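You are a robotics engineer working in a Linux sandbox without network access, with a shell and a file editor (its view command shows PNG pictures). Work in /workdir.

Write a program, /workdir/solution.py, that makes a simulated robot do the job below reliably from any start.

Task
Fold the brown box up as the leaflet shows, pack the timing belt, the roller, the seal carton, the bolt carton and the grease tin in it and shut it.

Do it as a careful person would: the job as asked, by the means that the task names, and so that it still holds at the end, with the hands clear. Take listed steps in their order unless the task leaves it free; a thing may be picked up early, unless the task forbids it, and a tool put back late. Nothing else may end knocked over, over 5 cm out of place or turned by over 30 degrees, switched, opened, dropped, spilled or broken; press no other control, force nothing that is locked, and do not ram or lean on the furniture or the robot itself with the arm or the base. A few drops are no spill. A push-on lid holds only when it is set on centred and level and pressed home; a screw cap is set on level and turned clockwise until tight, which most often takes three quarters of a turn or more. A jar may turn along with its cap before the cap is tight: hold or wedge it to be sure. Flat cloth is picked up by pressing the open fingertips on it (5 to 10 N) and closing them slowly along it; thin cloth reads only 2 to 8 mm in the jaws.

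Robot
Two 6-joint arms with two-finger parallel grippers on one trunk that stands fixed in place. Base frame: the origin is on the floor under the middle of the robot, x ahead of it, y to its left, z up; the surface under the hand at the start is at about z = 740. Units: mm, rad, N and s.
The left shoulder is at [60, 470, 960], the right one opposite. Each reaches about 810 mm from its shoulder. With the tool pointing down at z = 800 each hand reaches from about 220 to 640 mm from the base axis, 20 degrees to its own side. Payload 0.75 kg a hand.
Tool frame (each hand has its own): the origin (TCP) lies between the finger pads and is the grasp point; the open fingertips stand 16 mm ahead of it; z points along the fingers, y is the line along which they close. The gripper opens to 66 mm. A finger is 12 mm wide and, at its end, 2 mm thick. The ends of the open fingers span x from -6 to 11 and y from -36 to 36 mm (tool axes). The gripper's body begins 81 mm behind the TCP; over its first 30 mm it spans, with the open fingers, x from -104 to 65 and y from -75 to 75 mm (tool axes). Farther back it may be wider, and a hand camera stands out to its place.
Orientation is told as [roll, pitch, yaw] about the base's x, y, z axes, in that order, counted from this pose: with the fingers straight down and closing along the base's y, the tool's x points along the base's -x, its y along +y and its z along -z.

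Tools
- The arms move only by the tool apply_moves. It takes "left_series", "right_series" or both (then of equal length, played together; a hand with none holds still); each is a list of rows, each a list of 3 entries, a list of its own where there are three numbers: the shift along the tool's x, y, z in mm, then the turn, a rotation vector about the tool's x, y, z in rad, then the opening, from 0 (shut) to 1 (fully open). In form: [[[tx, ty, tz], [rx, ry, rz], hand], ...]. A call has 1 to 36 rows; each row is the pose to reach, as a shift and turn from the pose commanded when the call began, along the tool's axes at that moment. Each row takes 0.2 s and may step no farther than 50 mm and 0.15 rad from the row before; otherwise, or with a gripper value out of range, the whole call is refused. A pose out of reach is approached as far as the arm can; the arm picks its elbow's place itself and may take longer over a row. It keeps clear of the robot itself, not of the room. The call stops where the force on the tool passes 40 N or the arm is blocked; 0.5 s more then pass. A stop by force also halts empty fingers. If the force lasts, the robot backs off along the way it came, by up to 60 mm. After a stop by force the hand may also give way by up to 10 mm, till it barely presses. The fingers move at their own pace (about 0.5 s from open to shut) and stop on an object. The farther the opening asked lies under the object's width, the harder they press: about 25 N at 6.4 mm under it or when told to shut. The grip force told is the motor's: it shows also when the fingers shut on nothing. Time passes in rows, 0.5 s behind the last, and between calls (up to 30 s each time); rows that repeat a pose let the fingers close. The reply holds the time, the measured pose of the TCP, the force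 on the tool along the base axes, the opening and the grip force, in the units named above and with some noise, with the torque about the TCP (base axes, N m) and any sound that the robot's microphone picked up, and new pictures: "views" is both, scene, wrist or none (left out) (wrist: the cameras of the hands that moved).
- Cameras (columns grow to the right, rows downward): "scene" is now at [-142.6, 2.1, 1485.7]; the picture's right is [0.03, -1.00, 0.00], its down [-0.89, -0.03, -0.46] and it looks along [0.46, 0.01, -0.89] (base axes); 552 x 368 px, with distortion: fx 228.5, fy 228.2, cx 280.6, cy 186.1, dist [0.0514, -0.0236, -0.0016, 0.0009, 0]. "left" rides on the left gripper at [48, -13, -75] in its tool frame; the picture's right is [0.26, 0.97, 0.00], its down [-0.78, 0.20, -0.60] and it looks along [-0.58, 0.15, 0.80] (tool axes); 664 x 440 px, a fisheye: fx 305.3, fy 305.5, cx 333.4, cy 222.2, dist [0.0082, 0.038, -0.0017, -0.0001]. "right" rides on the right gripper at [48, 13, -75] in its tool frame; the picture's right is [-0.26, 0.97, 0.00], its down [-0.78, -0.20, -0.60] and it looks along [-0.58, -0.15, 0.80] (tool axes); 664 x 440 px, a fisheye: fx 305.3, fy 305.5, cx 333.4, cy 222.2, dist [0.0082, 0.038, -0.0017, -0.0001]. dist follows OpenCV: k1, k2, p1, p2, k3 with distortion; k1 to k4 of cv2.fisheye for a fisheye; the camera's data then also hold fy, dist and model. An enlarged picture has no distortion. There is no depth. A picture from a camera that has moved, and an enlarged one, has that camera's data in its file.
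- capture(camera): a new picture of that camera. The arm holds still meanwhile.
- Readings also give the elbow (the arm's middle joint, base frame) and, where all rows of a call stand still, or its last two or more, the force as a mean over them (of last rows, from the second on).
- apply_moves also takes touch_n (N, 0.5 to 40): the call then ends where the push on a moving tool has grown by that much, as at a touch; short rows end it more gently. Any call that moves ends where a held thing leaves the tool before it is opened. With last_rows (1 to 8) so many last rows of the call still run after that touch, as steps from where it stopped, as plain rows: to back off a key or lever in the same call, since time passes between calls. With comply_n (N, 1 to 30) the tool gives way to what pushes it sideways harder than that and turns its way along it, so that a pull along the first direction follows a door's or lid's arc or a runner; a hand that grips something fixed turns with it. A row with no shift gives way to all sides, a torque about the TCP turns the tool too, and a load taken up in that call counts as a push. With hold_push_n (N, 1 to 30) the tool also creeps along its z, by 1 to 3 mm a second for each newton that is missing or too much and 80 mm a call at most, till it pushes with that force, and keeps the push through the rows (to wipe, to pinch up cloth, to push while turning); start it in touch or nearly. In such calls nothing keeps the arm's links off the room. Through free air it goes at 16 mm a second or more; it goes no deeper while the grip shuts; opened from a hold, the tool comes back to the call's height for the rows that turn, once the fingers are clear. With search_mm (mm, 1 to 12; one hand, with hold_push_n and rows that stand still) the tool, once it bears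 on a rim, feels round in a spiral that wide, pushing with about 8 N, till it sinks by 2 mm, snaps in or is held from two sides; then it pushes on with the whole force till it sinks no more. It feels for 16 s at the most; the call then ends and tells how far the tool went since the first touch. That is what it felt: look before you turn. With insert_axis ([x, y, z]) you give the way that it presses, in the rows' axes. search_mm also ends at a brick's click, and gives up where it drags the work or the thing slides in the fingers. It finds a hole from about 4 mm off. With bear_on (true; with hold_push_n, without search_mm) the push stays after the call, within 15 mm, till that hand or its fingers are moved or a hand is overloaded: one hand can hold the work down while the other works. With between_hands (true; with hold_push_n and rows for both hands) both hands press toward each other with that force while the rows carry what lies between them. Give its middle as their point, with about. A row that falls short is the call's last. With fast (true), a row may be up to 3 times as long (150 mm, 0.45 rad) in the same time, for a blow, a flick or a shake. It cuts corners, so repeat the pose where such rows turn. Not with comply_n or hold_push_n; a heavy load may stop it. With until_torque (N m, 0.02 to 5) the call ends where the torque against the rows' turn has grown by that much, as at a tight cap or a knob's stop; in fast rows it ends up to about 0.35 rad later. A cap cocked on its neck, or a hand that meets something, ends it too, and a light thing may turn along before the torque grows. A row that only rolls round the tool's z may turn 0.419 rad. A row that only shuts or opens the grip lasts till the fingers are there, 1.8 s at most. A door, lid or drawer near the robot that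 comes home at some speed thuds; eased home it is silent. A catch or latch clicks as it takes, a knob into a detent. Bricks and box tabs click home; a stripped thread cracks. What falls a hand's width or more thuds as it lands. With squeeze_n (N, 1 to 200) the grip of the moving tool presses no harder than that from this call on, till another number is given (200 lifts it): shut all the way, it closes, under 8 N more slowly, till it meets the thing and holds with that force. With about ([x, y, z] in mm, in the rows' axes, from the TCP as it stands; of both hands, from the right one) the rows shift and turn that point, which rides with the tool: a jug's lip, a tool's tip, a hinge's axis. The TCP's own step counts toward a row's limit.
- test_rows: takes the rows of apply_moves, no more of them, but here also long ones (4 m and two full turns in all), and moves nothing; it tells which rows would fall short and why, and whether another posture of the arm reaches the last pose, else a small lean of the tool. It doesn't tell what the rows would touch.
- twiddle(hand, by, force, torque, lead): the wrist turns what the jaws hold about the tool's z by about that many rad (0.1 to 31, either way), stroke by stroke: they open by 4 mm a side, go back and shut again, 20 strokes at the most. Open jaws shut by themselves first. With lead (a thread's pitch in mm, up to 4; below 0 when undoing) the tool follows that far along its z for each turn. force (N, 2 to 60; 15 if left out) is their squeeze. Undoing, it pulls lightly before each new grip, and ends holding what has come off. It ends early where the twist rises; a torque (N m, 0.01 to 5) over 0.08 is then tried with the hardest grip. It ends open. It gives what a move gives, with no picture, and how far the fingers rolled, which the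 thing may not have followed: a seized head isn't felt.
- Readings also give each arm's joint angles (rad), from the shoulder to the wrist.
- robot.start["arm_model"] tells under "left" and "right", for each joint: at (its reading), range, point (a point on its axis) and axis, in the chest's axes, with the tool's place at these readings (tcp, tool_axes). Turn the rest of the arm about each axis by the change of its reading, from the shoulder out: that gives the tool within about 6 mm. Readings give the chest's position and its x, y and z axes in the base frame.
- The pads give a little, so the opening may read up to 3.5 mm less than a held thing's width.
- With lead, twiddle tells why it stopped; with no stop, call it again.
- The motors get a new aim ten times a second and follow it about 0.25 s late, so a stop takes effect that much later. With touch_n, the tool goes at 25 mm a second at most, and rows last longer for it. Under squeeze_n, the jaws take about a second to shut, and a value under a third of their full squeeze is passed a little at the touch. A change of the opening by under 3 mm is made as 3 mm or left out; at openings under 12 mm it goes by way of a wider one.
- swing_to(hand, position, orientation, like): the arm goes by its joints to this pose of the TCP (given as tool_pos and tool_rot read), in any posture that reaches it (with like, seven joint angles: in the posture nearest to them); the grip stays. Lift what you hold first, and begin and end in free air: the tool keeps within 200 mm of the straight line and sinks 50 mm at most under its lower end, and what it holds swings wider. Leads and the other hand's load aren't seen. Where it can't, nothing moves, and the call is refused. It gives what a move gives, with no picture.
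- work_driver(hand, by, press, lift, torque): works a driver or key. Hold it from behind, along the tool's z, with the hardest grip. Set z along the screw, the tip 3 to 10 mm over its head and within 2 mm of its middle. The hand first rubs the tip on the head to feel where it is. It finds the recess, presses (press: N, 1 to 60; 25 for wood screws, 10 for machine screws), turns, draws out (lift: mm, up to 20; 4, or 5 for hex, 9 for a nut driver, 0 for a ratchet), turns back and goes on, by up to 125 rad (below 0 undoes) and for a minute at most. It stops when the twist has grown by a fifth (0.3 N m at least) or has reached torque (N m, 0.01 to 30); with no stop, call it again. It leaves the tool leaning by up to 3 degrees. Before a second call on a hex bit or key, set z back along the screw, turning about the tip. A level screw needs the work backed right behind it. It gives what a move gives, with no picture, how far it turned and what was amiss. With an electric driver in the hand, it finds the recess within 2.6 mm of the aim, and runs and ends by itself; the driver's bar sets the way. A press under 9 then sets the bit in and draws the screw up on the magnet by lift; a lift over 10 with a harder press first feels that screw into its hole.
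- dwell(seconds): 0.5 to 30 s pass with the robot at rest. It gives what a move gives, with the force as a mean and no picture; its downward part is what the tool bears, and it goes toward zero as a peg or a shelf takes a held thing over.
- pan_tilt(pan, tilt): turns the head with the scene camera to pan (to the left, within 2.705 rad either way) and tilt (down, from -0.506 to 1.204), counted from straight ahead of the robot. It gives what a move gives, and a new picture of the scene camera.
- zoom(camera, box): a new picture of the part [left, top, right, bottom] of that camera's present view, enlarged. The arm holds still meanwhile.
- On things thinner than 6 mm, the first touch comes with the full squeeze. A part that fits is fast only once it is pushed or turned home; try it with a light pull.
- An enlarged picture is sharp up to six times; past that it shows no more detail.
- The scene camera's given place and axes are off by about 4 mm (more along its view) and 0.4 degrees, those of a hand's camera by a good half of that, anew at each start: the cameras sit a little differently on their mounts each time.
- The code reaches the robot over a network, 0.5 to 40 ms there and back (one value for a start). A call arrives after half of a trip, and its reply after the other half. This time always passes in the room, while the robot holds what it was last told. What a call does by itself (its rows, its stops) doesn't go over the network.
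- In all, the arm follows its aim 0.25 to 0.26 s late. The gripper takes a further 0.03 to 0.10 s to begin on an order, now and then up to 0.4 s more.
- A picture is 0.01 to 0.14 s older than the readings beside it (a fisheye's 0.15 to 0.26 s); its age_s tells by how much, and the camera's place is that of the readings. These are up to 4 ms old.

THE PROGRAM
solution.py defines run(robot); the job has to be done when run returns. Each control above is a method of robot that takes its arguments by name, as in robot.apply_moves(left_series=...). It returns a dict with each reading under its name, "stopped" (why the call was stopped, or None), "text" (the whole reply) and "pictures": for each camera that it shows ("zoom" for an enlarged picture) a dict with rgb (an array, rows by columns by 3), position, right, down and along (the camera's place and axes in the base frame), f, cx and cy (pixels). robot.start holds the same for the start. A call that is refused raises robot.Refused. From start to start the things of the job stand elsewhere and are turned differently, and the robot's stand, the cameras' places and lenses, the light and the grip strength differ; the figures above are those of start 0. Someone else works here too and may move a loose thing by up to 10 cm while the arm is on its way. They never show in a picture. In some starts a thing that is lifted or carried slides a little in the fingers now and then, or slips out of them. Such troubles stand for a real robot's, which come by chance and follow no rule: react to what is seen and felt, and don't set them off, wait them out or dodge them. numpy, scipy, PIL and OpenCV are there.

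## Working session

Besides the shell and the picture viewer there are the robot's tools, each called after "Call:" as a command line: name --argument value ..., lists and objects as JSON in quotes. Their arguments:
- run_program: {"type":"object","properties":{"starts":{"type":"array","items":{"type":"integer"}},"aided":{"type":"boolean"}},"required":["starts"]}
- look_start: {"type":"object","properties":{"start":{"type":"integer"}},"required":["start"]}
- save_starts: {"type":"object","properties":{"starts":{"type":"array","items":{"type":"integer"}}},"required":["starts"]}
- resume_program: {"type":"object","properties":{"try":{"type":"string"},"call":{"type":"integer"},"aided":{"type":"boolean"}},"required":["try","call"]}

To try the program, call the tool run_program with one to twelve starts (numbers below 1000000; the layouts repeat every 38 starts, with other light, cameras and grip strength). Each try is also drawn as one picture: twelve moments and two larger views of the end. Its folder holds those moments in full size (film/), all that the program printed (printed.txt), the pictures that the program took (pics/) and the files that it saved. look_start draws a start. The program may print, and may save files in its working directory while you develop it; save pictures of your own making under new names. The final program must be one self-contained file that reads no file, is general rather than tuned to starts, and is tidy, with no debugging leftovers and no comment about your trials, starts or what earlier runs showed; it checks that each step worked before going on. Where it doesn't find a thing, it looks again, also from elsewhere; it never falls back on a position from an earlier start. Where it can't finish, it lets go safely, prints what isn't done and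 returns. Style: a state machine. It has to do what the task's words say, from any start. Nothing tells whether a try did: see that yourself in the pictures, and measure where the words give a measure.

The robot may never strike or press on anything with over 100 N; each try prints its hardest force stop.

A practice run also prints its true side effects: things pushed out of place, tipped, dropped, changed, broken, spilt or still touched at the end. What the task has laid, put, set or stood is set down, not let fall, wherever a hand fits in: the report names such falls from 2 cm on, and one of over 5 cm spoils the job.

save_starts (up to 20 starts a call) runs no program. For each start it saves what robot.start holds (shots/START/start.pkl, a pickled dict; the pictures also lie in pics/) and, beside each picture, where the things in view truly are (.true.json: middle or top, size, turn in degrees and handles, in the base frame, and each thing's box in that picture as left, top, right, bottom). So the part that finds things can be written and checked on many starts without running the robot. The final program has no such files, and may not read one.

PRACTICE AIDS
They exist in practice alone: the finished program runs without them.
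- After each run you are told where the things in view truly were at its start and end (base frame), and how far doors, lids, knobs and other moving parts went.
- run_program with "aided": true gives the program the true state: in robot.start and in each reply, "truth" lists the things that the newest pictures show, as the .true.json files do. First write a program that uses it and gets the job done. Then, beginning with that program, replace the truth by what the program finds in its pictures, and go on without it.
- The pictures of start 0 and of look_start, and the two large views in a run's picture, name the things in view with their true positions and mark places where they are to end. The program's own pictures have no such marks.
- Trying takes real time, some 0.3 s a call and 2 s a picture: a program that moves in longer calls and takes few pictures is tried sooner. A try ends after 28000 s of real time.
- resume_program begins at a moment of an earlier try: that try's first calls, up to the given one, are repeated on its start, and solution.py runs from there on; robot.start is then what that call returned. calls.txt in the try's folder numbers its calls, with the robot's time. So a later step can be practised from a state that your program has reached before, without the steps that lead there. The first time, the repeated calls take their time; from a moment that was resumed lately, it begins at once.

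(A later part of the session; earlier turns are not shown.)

```bash
cd /workdir; cat src/p3_vision.py
```

```text
# ------------------------------------------------------------------------------------------- pictures

# Where the open fingers stand in the right hand's picture, in rad from its middle; the left one is mirrored.
OWN_FINGERS = ([(-0.35, -0.22), (-0.25, -0.11), (-0.36, 0.8), (-1.2, 0.8), (-1.2, 0.09), (-0.79, 0.08)],
               [(0.26, -0.38), (1.2, -0.35), (1.2, 0.8), (0.73, 0.8), (0.26, -0.22)])

Edges = namedtuple('Edges', 'panels flat normals pixels')


def tints(colours):
    """Lightness, and red over blue and red over green as shares of it. The table reads 1, 0, 0."""
    red, green, blue = np.moveaxis(colours, -1, 0)
    light = (red + green + blue) / 3 + 0.01
    return light, (red - blue) / light, (red - green) / light


def is_card(light, warm, red):
    return (light > 0.4) & (warm > 0.22) & (warm < 0.95) & (red > 0.15 * warm) & (red < 0.7 * warm)


def is_table(light, warm, red):
    return (light > 0.55) & (light < 1.5) & (abs(warm) < 0.13) & (abs(red) < 0.1)


def is_paper(light, warm, red):
    return (light > 1.35) & (abs(warm) < 0.25) & (abs(red) < 0.12)


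def is_belt(light, warm, red):
    return (light < 0.5) | is_paper(light, warm, red)


def is_green(light, warm, red):
    return (light > 0.3) & (red < -0.13) & (red < warm - 0.02)


def is_red(light, warm, red):
    return (light > 0.3) & (red > 0.5) & (red > 0.75 * warm)


def is_yellow(light, warm, red):
    return (light > 0.5) & (warm - 2 * red > 0.35) & (warm > 0.5) & (red > -0.15)


# The part of each item that is told by its colour: how far inside its outline, and from which height up.
Mark = namedtuple('Mark', 'test inset bottom label', defaults=(None,))
MARKS = {
    'timing belt': Mark(is_belt, 0, 0, is_paper),
    'roller': Mark(is_green, 7.5, 26),
    'seal carton': Mark(is_red, 0, 0),
    'bolt carton': Mark(is_yellow, 0, 0),
    'grease tin': Mark(is_green, 0, 16),
}


class View:
    """A picture with its camera, in colours relative to the table's. `arm` is the one that carries the camera."""

    def __init__(self, picture, errors, arms, arm=None):
        self.arm, self.name = arm, arm.name if arm else 'scene'
        self.focal = np.array([picture['f'], picture.get('fy', picture['f'])])
        self.centre, self.lens = np.array([picture['cx'], picture['cy']]), picture.get('dist', np.zeros(5))
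        u, _, v = np.linalg.svd(np.column_stack([picture['right'], picture['down'], picture['along']]))
        self.given = np.array(picture['position'], float), u @ v
        if arm:
            self.joints = arm.joints() - arm.offsets
            place, axes = arm.forward(self.joints)[:2]
            self.given = (self.given[0] - place) @ axes, axes.T @ self.given[1]
        self.correct(errors)
        self.free = self.unhidden(picture['rgb'].shape[:2], [other for other in arms if other is not arm])
        self.colours = cv2.GaussianBlur(picture['rgb'].astype(np.float32), (0, 0), 0.6)
        self.colours /= self.table_colour()

    def correct(self, errors):
        """Place the camera. The errors are its shift and turn, and for a hand's camera the joints' zero errors."""
        self.place, self.axes = self.given[0] + errors[:3], rotation(errors[3:6]) @ self.given[1]
        if self.arm:
            place, axes = self.arm.forward(self.joints + errors[6:])[:2]
            self.place, self.axes = place + axes @ self.place, axes @ self.axes

    def pixels(self, points):
        seen, k = (points - self.place) @ self.axes, self.lens
        if self.arm:
            radius = np.hypot(seen[..., :1], seen[..., 1:2]) + 1e-9
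            angle = np.arctan2(radius, seen[..., 2:])
            flat = seen[..., :2] / radius * angle * np.polyval([*k[::-1], 1], angle ** 2)
        else:
            flat = seen[..., :2] / np.maximum(seen[..., 2:], 1)
            flat = flat * np.polyval([k[4], k[1], k[0], 1], np.minimum((flat ** 2).sum(-1, keepdims=True), 3))
        return flat * self.focal + self.centre

    def flatten(self, points):
        """Where the rays through these points meet the table."""
        rays = points - self.place
        return self.place[:2] + rays[..., :2] * (TABLE - self.place[2]) / np.minimum(rays[..., 2:], -10)

    def unhidden(self, shape, arms):
        free = np.ones(shape, np.float32)
        if self.arm:
            free[:] = 0
            cv2.circle(free, tuple(self.centre.astype(int).tolist()), int(1.05 * self.focal[0]), 1, -1)
            for finger in OWN_FINGERS:
                cv2.fillPoly(free, [np.int32(finger * self.focal * (self.arm.sign, 1) + self.centre)], 0)
        ring = heading(np.arange(0, 360, 36)).T
        for *centre, radius in np.vstack([arm.spheres() for arm in arms]):
            ray = unit(centre - self.place)
            if ray @ self.axes[:, 2] > 0.3:
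                across = unit(np.cross(ray, self.axes[:, 0]))
                limb = centre + (radius + 5) * ring @ [across, np.cross(ray, across)]
                cv2.fillConvexPoly(free, np.int32(self.pixels(limb)), 0)
        return free

    def sample(self, pixels):
        """The colours at these pixels, and whether nothing of the robot covers them."""
        colours, free = (cv2.remap(layer, pixels.astype(np.float32), None, cv2.INTER_LINEAR)
                         for layer in (self.colours, self.free))
        return colours, free > 0.99

    def shows(self, ground):
        """Whether points on the table are in front of the robot's platform and not seen too flatly."""
        edge = self.flatten(np.array([PLATFORM_EDGE + 8, 0, PLATFORM_TOP]))[0]
        reach = np.linalg.norm(ground[..., :2] - self.place[:2], axis=-1)
        return (ground[..., 0] > edge) & (reach < 2.2 * (self.place[2] - TABLE))

    def table_colour(self):
        ground = grid((230, -480), (800, 560), 6)
        colours, free = self.sample(self.pixels(ground))
        colours = colours[free & self.shows(ground) & (colours.sum(-1) > 150)]
        if len(colours) < 50:
            raise Trouble(f'the {self.name} camera sees too little of the table')
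        warm = tints(colours)[1]
        return np.percentile(colours[warm < np.percentile(warm, 10) + 0.07], 45, axis=0)

    # ---- the box's outline

    def rim(self, box):
        """Points on the box's silhouette: their panels, their flat coordinates, their shadows, the way out."""
        rows, polygons = [], []
        for index, (panel, corners) in enumerate(zip(PANELS.values(), box.corners())):
            ring = hull(self.flatten(corners))
            polygons.append(self.flatten(corners[ring]))
            for a, b, out in zip(ring, np.roll(ring, -1), outward(polygons[-1])):
                length = np.linalg.norm(corners[b] - corners[a])
                share = np.arange(3, length - 2.5, 4)[:, None] / length
                rows.append(np.hstack([share * 0 + index, panel.corners[a] + share * (panel.corners[b] - panel.corners[a]),
                                       self.flatten(corners[a] + share * (corners[b] - corners[a])), share * 0 + out]))
        rows = np.vstack(rows)
        for polygon, gap in product(polygons, (1, 5)):
            rows = rows[outside(polygon, rows[:, 4:6] + gap * rows[:, 6:]) > 0]
        rows = rows[self.shows(rows[:, 4:6])]
        return rows[:, 0].astype(int), rows[:, 1:4], rows[:, 4:6], rows[:, 6:]

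    def edges(self, box, reach):
        """Where the card ends in the picture, within `reach` pixels of where it is expected to."""
        panels, flat, shadows, out = self.rim(box)
        if not len(panels):
            return Edges(panels, flat, shadows, shadows)
        here, along, beyond = (self.pixels(np.c_[shadows + step, np.full(len(out), TABLE)])
                               for step in (0, out[:, ::-1] * (1, -1), out))
        normals = (along - here)[:, ::-1] * (1, -1) / np.linalg.norm(along - here, axis=1)[:, None]
        normals *= np.sign((normals * (beyond - here)).sum(1))[:, None]
        steps, each = np.arange(-reach - 3, reach + 3.1, 0.5), np.arange(len(here))
        colours, free = self.sample(here[:, None] + normals[:, None] * steps[:, None])
        fall = -gaussian_filter1d(colours[..., 0] - colours[..., 2], 1.5, axis=1, order=1)
        peak = 6 + np.argmax((fall * np.roll(free, 6, 1) * np.roll(free, -6, 1))[:, 6:-6], axis=1)
        before, top, after = (fall[each, peak + k] for k in (-1, 0, 1))
        shift = (before - after) / (2 * (before - 2 * top + after) - 1e-9)
        light, warm, _ = tints(colours[each, peak + 6])
        good = (free[each, peak - 6] & free[each, peak + 6] & is_card(*tints(colours[each, peak - 6]))
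                & (warm < 0.2) & (light > 0.45) & (abs(shift) < 1))
        found = here + normals * (steps[peak] + shift / 2)[:, None]
        return Edges(panels[good], flat[good], normals[good], found[good])


def misfit(box, views, edges):
    """How many pixels the model's edges lie from the ones that were found."""
    axes, shifts = (np.array(part) for part in zip(*box.frames().values()))
    return np.concatenate([
        ((view.pixels(np.einsum('nij,nj->ni', axes[e.panels], e.flat) + shifts[e.panels]) - e.pixels) * e.normals).sum(1)
        for view, e in zip(views, edges)])


class Patch:
    """A piece of the table as one view shows it: +1 where a colour is, -1 where it is not, 0 where hidden."""

    def __init__(self, view, low, high, step, test):
        self.view, self.step, self.ground = view, step, grid(low, high, step)
        colours, free = view.sample(view.pixels(self.ground))
        tint = tints(colours)
        self.marked = test(*tint)
        self.known = free & view.shows(self.ground) & (self.marked | (tint[0] > 0.4))
        self.marked &= self.known
        self.votes = self.vote()

    def vote(self):
        return cv2.GaussianBlur(np.float32(2 * self.marked - 1) * self.known, (0, 0), 1.2) * self.step ** 2

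    def cover(self, bodies):
        cover = np.zeros(self.known.shape, np.uint8)
        for corners in bodies:
            cells = (self.view.flatten(corners) - self.ground[0, 0, :2])[:, ::-1] / self.step
            cv2.fillConvexPoly(cover, cv2.convexHull(np.int32(cells * 16)), 1, shift=4)
        return cover

    def score(self, bodies):
        return self.votes[self.cover(bodies) > 0].sum()

    def agreement(self, bodies):
        """The share of the bodies' outline and of the colour near it that is common to both, and the share in view."""
        cover = self.cover(bodies)
        near = cv2.dilate(cover, np.ones((1 + 2 * round(12 / self.step),) * 2, np.uint8)) > 0
        seen = (cover > 0) & self.known
        return (seen & self.marked).sum() / max(1, (seen | near & self.marked).sum()), seen.sum() / max(1, cover.sum())

    def blobs(self, smallest):
        """Masks of the coloured regions of at least this area, with their print and holes filled."""
        closed = cv2.morphologyEx(np.uint8(self.marked), cv2.MORPH_CLOSE, np.ones((1 + 2 * round(3 / self.step),) * 2))
        for contour in cv2.findContours(closed, cv2.RETR_EXTERNAL, cv2.CHAIN_APPROX_SIMPLE)[0]:
            if cv2.contourArea(cv2.convexHull(contour)) * self.step ** 2 > smallest:
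                yield cv2.fillConvexPoly(np.zeros_like(closed), cv2.convexHull(contour), 1) > 0


def box_patch(view, box, margin, step):
    shadows = view.flatten(np.vstack(box.corners()))
    return Patch(view, np.maximum(shadows.min(0) - margin, (150, -700)), np.minimum(shadows.max(0) + margin, 900),
                 step, is_card)


def search_box(view, box):
    """The place where the box, bent as it is, best fits the card in a wide view."""
    patch, best = box_patch(view, box, 320, 4), []
    for turn in np.radians(np.arange(-48, 49, 4)):
        turned = box.changed((0, 0, turn - box.place[2]))
        cover = patch.cover(turned.corners())
        shape = 1.5 * np.float32(cover) - 0.5 * cv2.dilate(cover, np.ones((9, 9)))
        anchor = np.int32((box.place[:2] - patch.ground[0, 0, :2]) / 4)
        scores = cv2.filter2D(patch.votes, -1, shape, anchor=tuple(anchor[::-1].tolist()), borderType=cv2.BORDER_CONSTANT)
        cell = np.unravel_index(scores.argmax(), scores.shape)
        best.append((scores.max(), turned.changed(np.r_[(cell - anchor) * 4, 0])))
    return max(best, key=lambda entry: entry[0])[1]


def fit_box(views, box, loose=(), bent=()):
    """The box as the views show it, and how well. The `bent` creases may be a little off, the `loose` ones far."""
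    patches, expected = [box_patch(view, box, 70, 2) for view in views], box.angles

    def score(trial):
        corners = trial.corners()
        return (sum(patch.score(corners) for patch in patches)
                - 0.05 * sum((trial.angles[name] - expected[name]) ** 2 for name in loose))

    for _ in range(2):
        for name in loose:
            angles = np.arange(-48 if 'ear' in name else 0, 113, 4)
            box = max((box.changed(angles={name: angle}) for angle in angles), key=score)
        box = box.changed(climb(lambda by: score(box.changed(by)), ZERO, (4, 4, 0.02)))
    names = [name for name in PANELS if name in loose or name in bent]
    spread = np.r_[5, 5, 0.02, [8 if name in loose else 1.5 for name in names]]

    def varied(x):
        return box.changed(x[:3], {name: box.angles[name] + by for name, by in zip(names, x[3:])})

    change = np.zeros(len(spread))
    for reach in (8, 5, 3):
        edges = [view.edges(varied(change), reach) for view in views]
        change = estimate(lambda x: misfit(varied(x), views, edges), spread, reach / 4, change)
    box = varied(change)
    return box, patches[0].agreement(box.corners())[0]


def fit_cameras(views, box):
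    """The errors of all cameras and joints that make these views of the flat blank agree, and the blank's place."""
    hand = [3] * 3 + [0.004] * 3 + [0.01, 0.01, 0.01, 0.03, 0.03, 0.1]
    spread = np.r_[15, 15, 0.02, [4] * 3, [0.007] * 3, hand, hand]

    def apply(x):
        errors = {'scene': x[3:9], 'left': x[9:21], 'right': x[21:]}
        for view in views:
            view.correct(errors[view.name])
        return box.changed(x[:3]), errors

    change = np.zeros(len(spread))
    for reach in (40, 28, 18, 11, 7, 4, 3):
        edges = [view.edges(apply(change)[0], reach if view.arm else min(reach, 8)) for view in views]
        change = estimate(lambda x: misfit(apply(x)[0], views, edges), spread, reach / 3, change)
    box, errors = apply(change)
    for name in errors:
        good = sum((abs(misfit(box, [view], [e])) < 1.5).sum() for view, e in zip(views, edges) if view.name == name)
        if good < (100 if name == 'scene' else 400):
            raise Trouble(f'the {name} camera\'s pictures of the blank do not fit together')
    return box, errors


def find_item(view, name, low, high):
    """The item of this name within a part of the table, or None."""
    kind, mark, found = KINDS[name], MARKS[name], []
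    wide = Patch(view, np.subtract(low, 60), np.add(high, 60), 2, mark.test)
    area = (kind.size[0] - 2 * mark.inset) * (kind.size[1] - 2 * mark.inset)
    for blob in wide.blobs(0.4 * area):
        if blob.sum() * 4 > 4 * area:
            continue
        middle = wide.ground[blob].mean(0)
        foot = middle + (view.place - middle) * (mark.bottom + kind.size[2]) / 2 / (view.place[2] - TABLE)
        patch = Patch(view, middle[:2] - 0.9 * kind.size[0] - 10, middle[:2] + 0.9 * kind.size[0] + 10, 1, mark.test)
        shape = max(patch.blobs(0), key=np.sum, default=None)
        if shape is None or (shape & patch.marked).sum() < 0.55 * (shape & patch.known).sum():
            continue
        patch.marked, patch.known = shape, patch.known | shape
        patch.votes = patch.vote()

        def placed(x):
            return Item(name, (x[0], x[1], TABLE), x[2])

        def score(x):
            return patch.score([placed(x).corners(mark.inset, mark.bottom)])

        turning = kind.shape != 'round'
        start = max((np.r_[foot[:2], turn] for turn in np.radians(np.arange(0, 180 if turning else 1, 6))), key=score)
        item = placed(climb(score, start, (2, 2, 0.04 * turning)))
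        common, in_view = patch.agreement([item.corners(mark.inset, mark.bottom)])
        top = grid(item.foot - 15, item.foot + 15, 2) + kind.size[2] * UP
        labelled = not mark.label or mark.label(*tints(view.sample(view.pixels(top))[0])).mean() > 0.3
        if common > 0.72 and in_view > 0.6 and labelled and np.all((item.foot[:2] > low) & (item.foot[:2] < high)):
            found.append((common, item))
    return max(found, key=lambda entry: entry[0])[1] if found else None


def find_leaflet(view):
    """The leaflet's foot line: its x and the y of its middle."""
    patch = Patch(view, (400, -450), (800, 450), 2, is_paper)
    patch.marked = cv2.morphologyEx(np.uint8(patch.marked), cv2.MORPH_OPEN, np.ones((3, 3))) > 0
    blob = max(patch.blobs(20000), key=np.sum, default=None)
    if blob is None:
        raise Trouble('the leaflet is not in view')
    points = patch.ground[blob]
    foot = np.percentile(points[:, 0], 1) - 2
    ends = points[abs(points[:, 0] - foot - 20) < 4, 1]
    return np.array([foot, (ends.min() + ends.max()) / 2])
```

```bash
cd /workdir; cat src/p4_bench.py; cat src/p6_job.py; cat dev/dbg.py
```

```text
# ------------------------------------------------------------------------------------------- the bench

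WORK_LOW, WORK_HIGH = np.array([215, -640]), np.array([840, 640])
TABLE_TOP = block((0, -1500, 600), (1500, 1500, TABLE))


class Bench:
    """What is known about the table and the things on it, and the ways of looking at them."""

    def __init__(self, body):
        self.body = body
        self.errors = {'scene': np.zeros(6), 'left': np.zeros(12), 'right': np.zeros(12)}
        self.overview = self.box = self.leaflet = self.floor_plan = None
        self.furniture = [*OWN_BODY, block((520, -1500, 600), (1500, 1500, 1100))]
        self.items, self.bent = {}, set()

    def solids(self, box=False):
        """The furniture and the items, and on request the table and the box."""
        solids = self.furniture + [item.solid() for item in self.items.values()]
        return Solids(solids + ([TABLE_TOP, *self.box.solids()] if box else []))

    # ---- pictures

    def zoom(self, points):
        """An enlarged view of these points from the head."""
        pixels, size = self.overview.pixels(np.array(points, float)), self.overview.free.shape[::-1]
        frame = np.r_[np.maximum(pixels.min(0) - 4, 0), np.minimum(pixels.max(0) + 4, size)]
        picture = self.body.robot.zoom(camera='scene', box=frame.astype(int).tolist())['pictures']['zoom']
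        return View(picture, self.errors['scene'], self.body.arms)

    def zoom_table(self, low, high):
        return self.zoom(list(product((low[0], high[0]), (low[1], high[1]), (TABLE, TABLE + 30))))

    def zoom_box(self):
        corners = np.vstack(self.box.corners())
        return self.zoom([*corners, *(self.box.at(x, y, 0) for x in (-200, 200) for y in (-260, 430))])

    def wrist(self, arm):
        arm.wait(0.4, views='wrist')
        return View(self.body.last['pictures'][arm.name], self.errors[arm.name], self.body.arms, arm)

    # ---- the room

    def survey(self):
        """Find the leaflet, the blank, the items and the free parts of the table."""
        picture = self.body.robot.pan_tilt(pan=0.0, tilt=0.95)['pictures']['scene']
        self.overview = View(picture, self.errors['scene'], self.body.arms)
        view = self.zoom_table((180, -450), (760, 450))
        self.box, agreement = fit_box([view], search_box(view, Box(400, -80, 0)))
        if agreement < 0.9:
            raise Trouble('the blank is not in view')
        self.leaflet = find_leaflet(view)
        self.find_items()
        self.map_table()

    def map_table(self):
        plan = Patch(self.overview, (200, -800), (900, 800), 4, is_table)
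        things = plan.cover(self.box.corners() + [item.corners() for item in self.items.values()])
        plan.marked |= cv2.dilate(things, np.ones((7, 7))) > 0
        self.floor_plan, (foot, middle) = plan, self.leaflet
        x, y = plan.ground[:, 0, 0], plan.ground[0, :, 1]
        bare = plan.marked[(x > max(foot - 330, 280)) & (x < foot + 120)].mean(0)
        right = y[(y < -400) & (bare < 0.5)].max(initial=-800)
        left = y[(y > middle + 350) & (bare < 0.85)].min(initial=800)
        self.furniture = [
            *OWN_BODY,
            block((0, -215, 0), (60, 215, 310), pitch(np.radians(26)), np.array([foot, middle, TABLE])),
            block((foot + 40, middle - 215, TABLE), (foot + 300, middle + 215, TABLE + 80)),
            block((foot + 260, -1500, 0), (1500, 1500, 2000)),
            block((0, -1500, 0), (1500, min(right - 90, -620), 970)),
            block((250, left, 0), (1500, 1500, TABLE + 35)),
            block((foot - 120, left + 100, 0), (1500, 1500, TABLE + 320))]

    def spot(self, view, names=KINDS):
        """Note the items that a view shows; returns their names."""
        found = {name: find_item(view, name, WORK_LOW, WORK_HIGH) for name in names}
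        for name, item in found.items():
            if item:
                self.items[name] = item
                item.foot += self.in_box(item) * CARD * (view.place - item.foot) / (view.place[2] - TABLE)
        return [name for name in found if found[name]]

    def find_items(self, names=KINDS):
        """Look over the table from the head, part by part, until these items are found; returns the missing ones."""
        missing = list(names)
        parts = [(WORK_LOW, (WORK_HIGH[0], -150)), ((WORK_LOW[0], 100), WORK_HIGH), ((200, -300), (700, 300))]
        if len(missing) == 1 and missing[0] in self.items:
            foot = self.items[missing[0]].foot[:2]
            parts.insert(0, (foot - 150, foot + 150))
        for low, high in parts:
            if missing:
                found = self.spot(self.zoom_table(low, high), missing)
                missing = [name for name in missing if name not in found]
        return missing

    def in_box(self, item, margin=0):
        flat = np.array([self.box.local(np.r_[corner, TABLE])[:2] for corner in item.outline()])
        return bool(np.all((flat > np.add((-104, -90), margin)) & (flat < np.subtract((104, 94), margin))))

    # ---- the box

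    def look(self, *loose, arm=None):
        """Measure the box's place and creases from the head, and from a hand too if one is given."""
        views = [self.zoom_box()] + ([self.wrist(arm)] if arm else [])
        box, agreement = fit_box(views, self.box, loose, self.bent)
        if agreement < 0.9:
            views[0] = self.zoom_table((180, -500), (760, 500))
            box, agreement = max((box, agreement), fit_box(views, search_box(views[0], self.box), loose, self.bent),
                                 fit_box(views, self.box, {*loose, *self.bent}), key=lambda fit: fit[1])
        if agreement < 0.8:
            raise Trouble('the box does not look as expected')
        self.box = box
        self.bent.update(loose)
        return views[0]

    def expect(self, **angles):
        self.box = self.box.changed(angles={name.replace('_', ' '): angle for name, angle in angles.items()})


# ------------------------------------------------------------------------------------------- the job

STATION_X, STATION_Y = 386, -60
LOCKED = ('front wall', 'wall top', 'inner wall', 'far side', 'near side', 'far front ear', 'near front ear')
TRIES = 5


class Job(Folding, Carrying):
    """The state machine. A state that works leads to the next; one that fails leads by 'recover' back to itself."""

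    def __init__(self, robot):
        body = Body(robot)
        super().__init__(body, Bench(body))
        self.states = {
            'survey the table': self.survey,
            'calibrate the arms': self.calibrate,
            **{f'raise the {end} side': partial(self.side, end) for end in ('far', 'near')},
            **{f'fold the {end} {row} ear in': partial(self.ear, end, row)
               for end in ('near', 'far') for row in ('back', 'front')},
            'bend the inner wall': self.inner_wall,
            'lock the front wall': self.front,
            **{f'raise the {end} wing': partial(self.wing, end) for end in ('far', 'near')},
            'raise the flap': self.flap,
            **{f'pack the {name}': partial(self.pack, name) for name in KINDS},
            'lift the lid': self.lid,
            'shut the box': self.shut,
        }
        self.todo, self.failures = list(self.states), Counter()

    def run(self):
        state = self.todo[0]
        while state != 'end':
            state = self.recover() if state == 'recover' else self.attempt(state)
        print('Not done: ' + ', '.join(self.todo) + '.' if self.todo else 'The box is folded, packed and shut.')

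    def attempt(self, state):
        try:
            self.states[state]()
        except (Trouble, self.body.robot.Refused) as trouble:
            print(f'Failed to {state}: {trouble}.')
            self.failures[state] += 1
            return 'recover'
        self.todo.remove(state)
        return self.todo[0] if self.todo else 'end'

    def recover(self):
        """Take the hands out of the work; then try again, or give up."""
        for _ in range(3):
            try:
                for arm in sorted(self.body.arms, key=lambda arm: -arm.tip()[2]):
                    if arm.tip()[2] < TABLE + 240:
                        self.withdraw(arm)
                self.park()
                break
            except (Trouble, self.body.robot.Refused) as trouble:
                print(f'Failed to clear the hands: {trouble}.')
        return self.todo[0] if self.failures[self.todo[0]] < TRIES else 'end'

    # ---- getting ready

    def survey(self):
        self.park()
        self.bench.survey()

    def calibrate(self):
        """Photograph the flat blank from many poses of each hand; this tells the joints' and cameras' errors."""
        bench, random = self.bench, np.random.default_rng(sum(self.failures.values()))
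        views = [bench.look()]
        for arm, span in (self.right, (-170, 30)), (self.left, (30, 280)):
            ways, solids = [], bench.solids(box=True)
            for x, y, z, turn, way_of_lean, lean in random.uniform((-130, span[0], 60, -50, -25, 0),
                                                                   (110, span[1], 150, 140, 115, 40), (300, 6)):
                axes = tool_axes(np.r_[heading(90 + arm.sign * turn), 0], -lean * np.r_[heading(arm.sign * way_of_lean), 0])
                way = Way(bench.box.at(x, y, z), axes, OPEN)
                if len(ways) < 10 and arm.ease([way], solids, room=40) > 0.8:
                    ways.append(way)
            for way in sorted(ways, key=lambda way: arm.solve(way)[5]):
                arm.travel(way, solids, margin=25)
                views.append(bench.wrist(arm))
            self.park(arm)
        before = bench.box
        bench.look()
        if np.linalg.norm(bench.box.origin - before.origin) > 3:
            raise Trouble('the blank has been moved')
        bench.box, bench.errors = fit_cameras(views, bench.box)
        for arm in self.body.arms:
            arm.set_offsets(bench.errors[arm.name][6:])
        bench.survey()
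        for name in KINDS.keys() - bench.items.keys():
            self.locate(name)

    def prepare(self, near=0, far=0, room=True):
        """Clear the hands, the items and the furniture for work that reaches this far toward X's two ends."""
        bench = self.bench
        low, high = max(PLATFORM_EDGE + 30 + near, 345), min(bench.leaflet[0] - far, 405)
        for _ in range(12):
            self.park()
            view = bench.look()
            if room:
                bench.spot(view)
            x, y, turn = bench.box.place
            there = low <= x <= high and abs(y - STATION_Y) < 15 and abs(turn) < 0.06
            if not far:
                wanted = max(low + 6, min(STATION_X, bench.leaflet[0] - 145))
            else:
                wanted = min(STATION_X, high - 7)
            move = ZERO if there else np.array([wanted, STATION_Y, 0]) - bench.box.place
            boxes = [bench.box.changed(share * move) for share in np.linspace(0, 1, 6)[1:]]
            in_way = [item for item in bench.items.values() if room and (
                intrudes(item, boxes[-1], ELBOW_ROOM) or any(intrudes(item, box, BLANK) for box in boxes))]
            if in_way:
                self.put_aside(self.locate(in_way[0].name), boxes)
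            elif there:
                return
            else:
                self.drag(boxes[-1])
        raise Trouble('the box does not come to its place')

    def release(self, holder):
        self.park(holder.other)
        self.lift_off(holder)

    # ---- folding

    @staticmethod
    def side_flap(end):
        return Flap(f'{end} side', np.array([SIDES[end] * HALF_X, -50, 0]), -SIDES[end] * EX, WALL, -10 * EY, 0.35, 12, 154)

    def side(self, end):
        self.prepare(**{end: 163})
        self.hold(self.left, 55, EX, 40, OPEN, 28)
        self.raise_flap(self.right, self.side_flap(end), 84, -80, (f'{end} front ear', f'{end} back ear'))
        self.release(self.left)

    def ear(self, end, row):
        name, arm, y = f'{end} {row} ear', *((self.right, -1) if row == 'front' else (self.left, 1))
        self.prepare(**{end: 158})
        if row == 'front':
            self.hold(self.left, 55, EX, 40, OPEN, 28)
        else:
            self.hold(self.right, -20, -EX, -25, 30, 28)
        for top in (146, 149, 152, None):
            angle = self.peer(arm, 115 * y, name)[name]
            if angle > 72:
                return self.release(arm.other)
            if top:
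                self.bench.expect(**{name: self.turn_ear(arm, SIDES[end], y, angle, top)})
        raise Trouble(f'the {name} does not stay in')

    def inner_wall(self):
        self.prepare()
        flap = Flap('inner wall', np.array([-15, -143, 0]), EY, 49.3, ZERO, 0, 0, 0)
        for _ in range(5):
            angles = self.peer(self.right, -160, 'inner wall')
            bend = angles['wall top'] + angles['inner wall']
            if bend > 15:
                return
            bend = self.pinch(self.right, flap, bend * (bend > 4), inset=9, farthest=40)
            self.bench.expect(wall_top=bend / 3, inner_wall=bend / 3)
        raise Trouble('the inner wall does not stay up')

    def front(self):
        bench, left, right = self.bench, self.left, self.right
        self.prepare(near=130, far=170)
        self.hold(left, 45, EX, 40, 8, 28)
        for end in SIDES:
            angle = self.peer(right, -80, f'{end} side')[f'{end} side']
            if angle < 88:
                self.sweep(right, self.side_flap(end), angle, 96)
        self.peer(right, -140, 'inner wall')
        self.body.clicks = 0
        self.roll_front(right, 45)
        bench.expect(**dict.fromkeys(LOCKED, 90))
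        if right.width > 12:
            raise Trouble('the inner wall did not come down')
        self.lift_off(left)
        box = bench.box

        def on_wall(option):
            away = unit((option[0], 1, 0))
            return [Way(box.at(-68, -91, 56), box.tool(np.cross(away, UP), option[1] * away), 0)]

        self.press(left, on_wall(self.easiest(left, product((0, -0.3), (25, 30, 35, 40)), on_wall,
                                              lambda option: -0.02 * option[1]))[0], (4, 12, 20, 28))
        self.park(left)
        self.lift_off(right, opening=40)
        self.peer(right, -90, 'front wall')
        box = bench.box

        def on_top(closing):
            return [Way(box.at(0, -87, 52), box.tool(closing * EX), OPEN)]

        self.press(right, on_top(self.easiest(right, (1, -1), on_top))[0], (4, 14, 24, 33))
        if self.body.clicks < 2 or self.peer(right, -90, 'front wall')['front wall'] < 84:
            raise Trouble('the tabs did not click into their slots')
        bench.expect(**dict.fromkeys(LOCKED, 90))
        bench.bent -= set(LOCKED)

    def wing(self, end):
        self.prepare(**{end: 150})
        self.hold(self.right, 168, EX, -36, 20, 24)
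        flap = Flap(f'{end} wing', np.array([SIDES[end] * WING_X, 272, 0]), -SIDES[end] * EX, 40, 4 * EY, 0.28, 10, 155)
        self.raise_flap(self.left, flap, 86, 290)
        self.release(self.right)

    def flap(self):
        """The flap is bent only part of the way: its spring against the front wall is what keeps the lid shut."""
        self.prepare()
        self.hold(self.right, 168, EX, -36, 20, 24)
        self.raise_flap(self.left, Flap('flap', np.array([0, 312.7, 0]), -EY, FLAP, ZERO, 0.3, 10, 96), 46, 320)
        self.release(self.right)

    # ---- packing and shutting

    def pack(self, name):
        for _ in range(5):
            self.prepare(room=False)
            item = self.locate(name)
            if self.bench.in_box(item, margin=9):
                return
            rating, *how = self.plan(item, self.slots(item))
            if rating > 0.1:
                self.carry(item, *how)
            else:
                self.put_aside(item, [self.bench.box])
        raise Trouble(f'the {name} does not get into the box')

    def lid(self):
        self.prepare(room=False)
        self.peer(self.left, 280, 'near wing')
        self.lift_lid(self.left)
        self.bench.expect(back_wall=18, lid=12)
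        self.park()
        self.bench.look('back wall', 'lid')
        if self.bench.box.angles['back wall'] + self.bench.box.angles['lid'] < 18:
            raise Trouble('the lid does not stay up')

    def shut(self):
        bench = self.bench
        self.park()
        bench.look('back wall', 'lid')
        self.swing_lid(self.left)
        bench.look('lid')
        self.tuck_flap(self.right, self.left)
        self.park()
        self.right.wait(5)
        bench.look('lid', 'flap')
        if bench.box.angles['back wall'] + bench.box.angles['lid'] < 175 or bench.box.angles['flap'] < 75:
            raise Trouble('the lid does not stay shut')


def run(robot):
    Job(robot).run()


# ======== debug add-on
import pickle as _pk, glob as _gl, time as _tm, sys as _sys
np.set_printoptions(precision=1, suppress=True, linewidth=200)
_SEEN = {}; _N = [0]; _LOOKS = []; _JOB = []
STOP_AT = None
def _tn(n):
    n = n.replace('near', 'left').replace('far', 'right').replace('wing', 'lid wing')
    return 'brown box ' + ('lid flap' if n == 'flap' else n)
def _short(n): return ''.join(w[0] for w in n.split()) if n not in ('flap','far wing') else {'flap':'flap','far wing':'fwg'}[n]
class _R:
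    def __init__(s, r): s.r = r; s.start = r.start; s.Refused = r.Refused; s.now = {}; s.clock = r.start['clock']; s.note(r.start)
    def note(s, rep):
        s.now = {t['name']: t for t in rep.get('truth', [])}; _SEEN.update(s.now); s.clock = rep.get('clock', s.clock)
    def __getattr__(s, k):
        def call(**kw):
            rep = getattr(s.r, k)(**kw); _N[0] += 1; s.note(rep)
            if k == 'apply_moves':
                for l in rep['text'].split('\n'):
                    if l.startswith(('stopped', 'heard')) or 'out of reach' in l: print(f'   NOTE[{_N[0]}]', l[:200], _where())
            return rep
        return call
def _where():
    f = _sys._getframe(); out = []
    while f:
        if f.f_code.co_name not in ('_where','call','play','move','run','attempt','_attempt','<module>','_run_code','_run_module_as_main','_w'): out.append(f'{f.f_code.co_name}:{f.f_lineno}')
        f = f.f_back
    return ' '.join(out[:3])
def _true_box(now):
    if 'brown box' not in now: return None
    c = now['brown box']; A = [(0, 0)]; P = [c['centre'][:2]]
    for n, p in (('left side', (-101.5, 0)), ('right side', (101.5, 0)), ('front wall', (0, -91.6)), ('back wall', (0, 91.6))):
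        if 'brown box ' + n in now: A.append(p); P.append(now['brown box ' + n]['pivot'][:2])
    A = np.array(A, float); P = np.array(P, float); a = A - A.mean(0); p = P - P.mean(0); y0 = np.radians(c['yaw'])
    y = np.arctan2((a[:, 0] * p[:, 1] - a[:, 1] * p[:, 0]).sum() + 3000 * np.sin(y0), (a * p).sum() + 3000 * np.cos(y0))
    return np.r_[P.mean(0) - yaw(y)[:2, :2] @ A.mean(0), y]
def _angs(names=None):
    now = _JOB[0].body.robot.now
    return ' '.join(f"{_short(n)}={now[_tn(n)]['now']:.0f}" for n in (names or PANELS) if _tn(n) in now and 'now' in now[_tn(n)] and (names or abs(now[_tn(n)]['now']) > 1.5))
_fit = fit_box; _LAST = {}
def fit_box(views, box, loose=(), bent=()):
    out = _fit(views, box, loose, bent); _LAST.update(views=views, box=box, loose=tuple(loose), bent=tuple(bent), q=out[1]); return out
_look = Bench.look; _vinit = View.__init__
def _vi(s, picture, *a):
    _vinit(s, picture, *a); s.rgb = picture['rgb']; s.gain = None
View.__init__ = _vi
def look(s, *loose, arm=None):
    before = s.box
    try: return _look(s, *loose, arm=arm)
    finally:
        r = s.body.robot; tb = _true_box(_SEEN); b = s.box; k = len(_LOOKS); _LOOKS.append(0)
        tr = {n: _SEEN[_tn(n)]['now'] for n in PANELS if 'now' in _SEEN.get(_tn(n), {})}
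        show = [n for n in PANELS if n in loose or abs(b.angles[n] - tr.get(n, b.angles[n])) > 6]
        print(f'  look{k}[{_N[0]}] {arm.name[0] if arm else "s"} q={_LAST["q"]:.2f} at', b.place * (1, 1, 57.3), 'err', None if tb is None else (b.place - tb) * (1, 1, 57.3),
              *[f'{_short(n)}={b.angles[n]:.0f}/{tr.get(n, np.nan):.0f}' for n in show])
        V = [dict(name=v.name, rgb=cv2.imencode('.png', v.rgb)[1], place=v.place, axes=v.axes, focal=v.focal, centre=v.centre, lens=v.lens, free=cv2.imencode('.png', np.uint8(v.free))[1]) for v in _LAST['views']]
        _pk.dump(dict(views=V, place=before.place, angles=before.angles, loose=loose, bent=_LAST['bent'], true=(tb, tr), got=(b.place, b.angles)), open(f'look{k:03d}.pkl', 'wb'))
Bench.look = look
_spot = Bench.spot
def spot(s, view, names=KINDS):
    found = _spot(s, view, names)
    if len(names) == 1:
        n = list(names)[0]; t = _SEEN.get(n)
        print(f'  spot {view.name[0]} {n}', *((s.items[n].foot, None if t is None else np.r_[s.items[n].foot[:2] - t['centre'][:2], (np.degrees(s.items[n].turn) - t['yaw'] + 45) % 90 - 45]) if found else ('MISSING', t and (t['centre'], t.get('tilt')))))
    return found
Bench.spot = spot
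def _wrap(cls, name, show):
    f = getattr(cls, name)
    def _w(s, *a, **k):
        out = f(s, *a, **k); print(f'  {name}[{_N[0]}]', show(s, out, *a, **k)); return out
    setattr(cls, name, _w)
_wrap(Carrying, 'plan', lambda s, o, item, goals: (item.name, round(o[0], 2), o[1] and o[1].name, o[2] and tuple(o[2]), o[3] and o[3].foot))
for _n in ('swing_lid', 'tuck_flap', 'lift_lid', 'roll_front', 'press'): _wrap(Folding, _n, lambda s, o, arm, *a, **k: f'w={arm.width:.1f} ' + _angs())
_wrap(Hands, 'drag', lambda s, o, goal: goal.place)
_wrap(Carrying, 'tug', lambda s, o, item, b: item.foot)
_wrap(Bench, 'map_table', lambda s, o: (s.leaflet, [(b.centre + b.half * (1, 1, 1))[1].round() for b in s.furniture[-3:-2]], [(b.centre - b.half)[1].round() for b in s.furniture[-2:-1]], {k[:4]: v.foot[:2].round().tolist() for k, v in s.items.items()}, {k: np.r_[e[:3], np.degrees(e[6:])] for k, e in s.errors.items() if e.any()}))
def _state(job):
    b = job.bench; plain = lambda v: {k: x for k, x in v.__dict__.items() if k not in ('view', 'body', 'kind')}
    return dict(arms=[dict(offsets=a.offsets, sent=a.sent, row=tuple(a.row)) for a in job.body.arms], todo=list(job.todo), errors=b.errors, bent=set(b.bent), leaflet=b.leaflet,
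                box=b.box and (b.box.place, b.box.angles), furniture=[tuple(x) for x in b.furniture], items=[(i.name, i.foot, i.turn) for i in b.items.values()],
                overview=b.overview and {k: v for k, v in plain(b.overview).items() if k not in ('colours', 'rgb')}, plan=b.floor_plan and plain(b.floor_plan), last={k: v for k, v in job.body.last.items() if k != 'pictures'}, n=_N[0], seen=dict(_SEEN))
def _restore(job, d):
    b = job.bench
    for a, x in zip(job.body.arms, d['arms']): a.offsets, a.sent, a.row = x['offsets'], x['sent'], Row(*x['row'])
    job.todo = [s for s in job.states if list(job.states).index(s) >= list(job.states).index(d['todo'][0])]
    b.errors, b.bent, b.leaflet = d['errors'], d['bent'], d['leaflet']; b.box = Box(*d['box'][0], d['box'][1]); b.furniture = [Solid(*x) for x in d['furniture']]
    b.items = {i[0]: Item(*i) for i in d['items']}; b.overview = View.__new__(View); b.overview.__dict__.update(d['overview']); b.floor_plan = Patch.__new__(Patch); b.floor_plan.__dict__.update(d['plan'])
    job.body.last = d['last']; _N[0] = d['n']; _SEEN.update(d['seen'])
_attempt0 = Job.attempt
def _attempt(s, state):
    if state == STOP_AT or sum(s.failures.values()) >= MAX_FAIL: return 'end'
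    s.right.wait(0.2); L = s.body.last
    print(f'== {state} @call {_N[0]} t={L["clock"]:.0f}')
    _pk.dump(_state(s), open(f"st_{L['clock']:.1f}_{L['right_tool_pos'][0]:.0f}.pkl", 'wb'))
    return _attempt0(s, state)
Job.attempt = _attempt
MAX_FAIL = 4
def run(robot):
    r = _R(robot); job = Job(r); _JOB.append(job)
    if r.clock > 1:
        fs = sorted(_gl.glob('/workdir/runs/*/st_*.pkl'), key=lambda f: (-abs(float(f.split('st_')[1].split('_')[0]) - r.clock), f)); _restore(job, _pk.load(open(fs[-1], 'rb'))); print('restored', fs[-1], r.clock)
    try: job.run()
    finally: print('final', _angs()); print(' ' * 2500)
```

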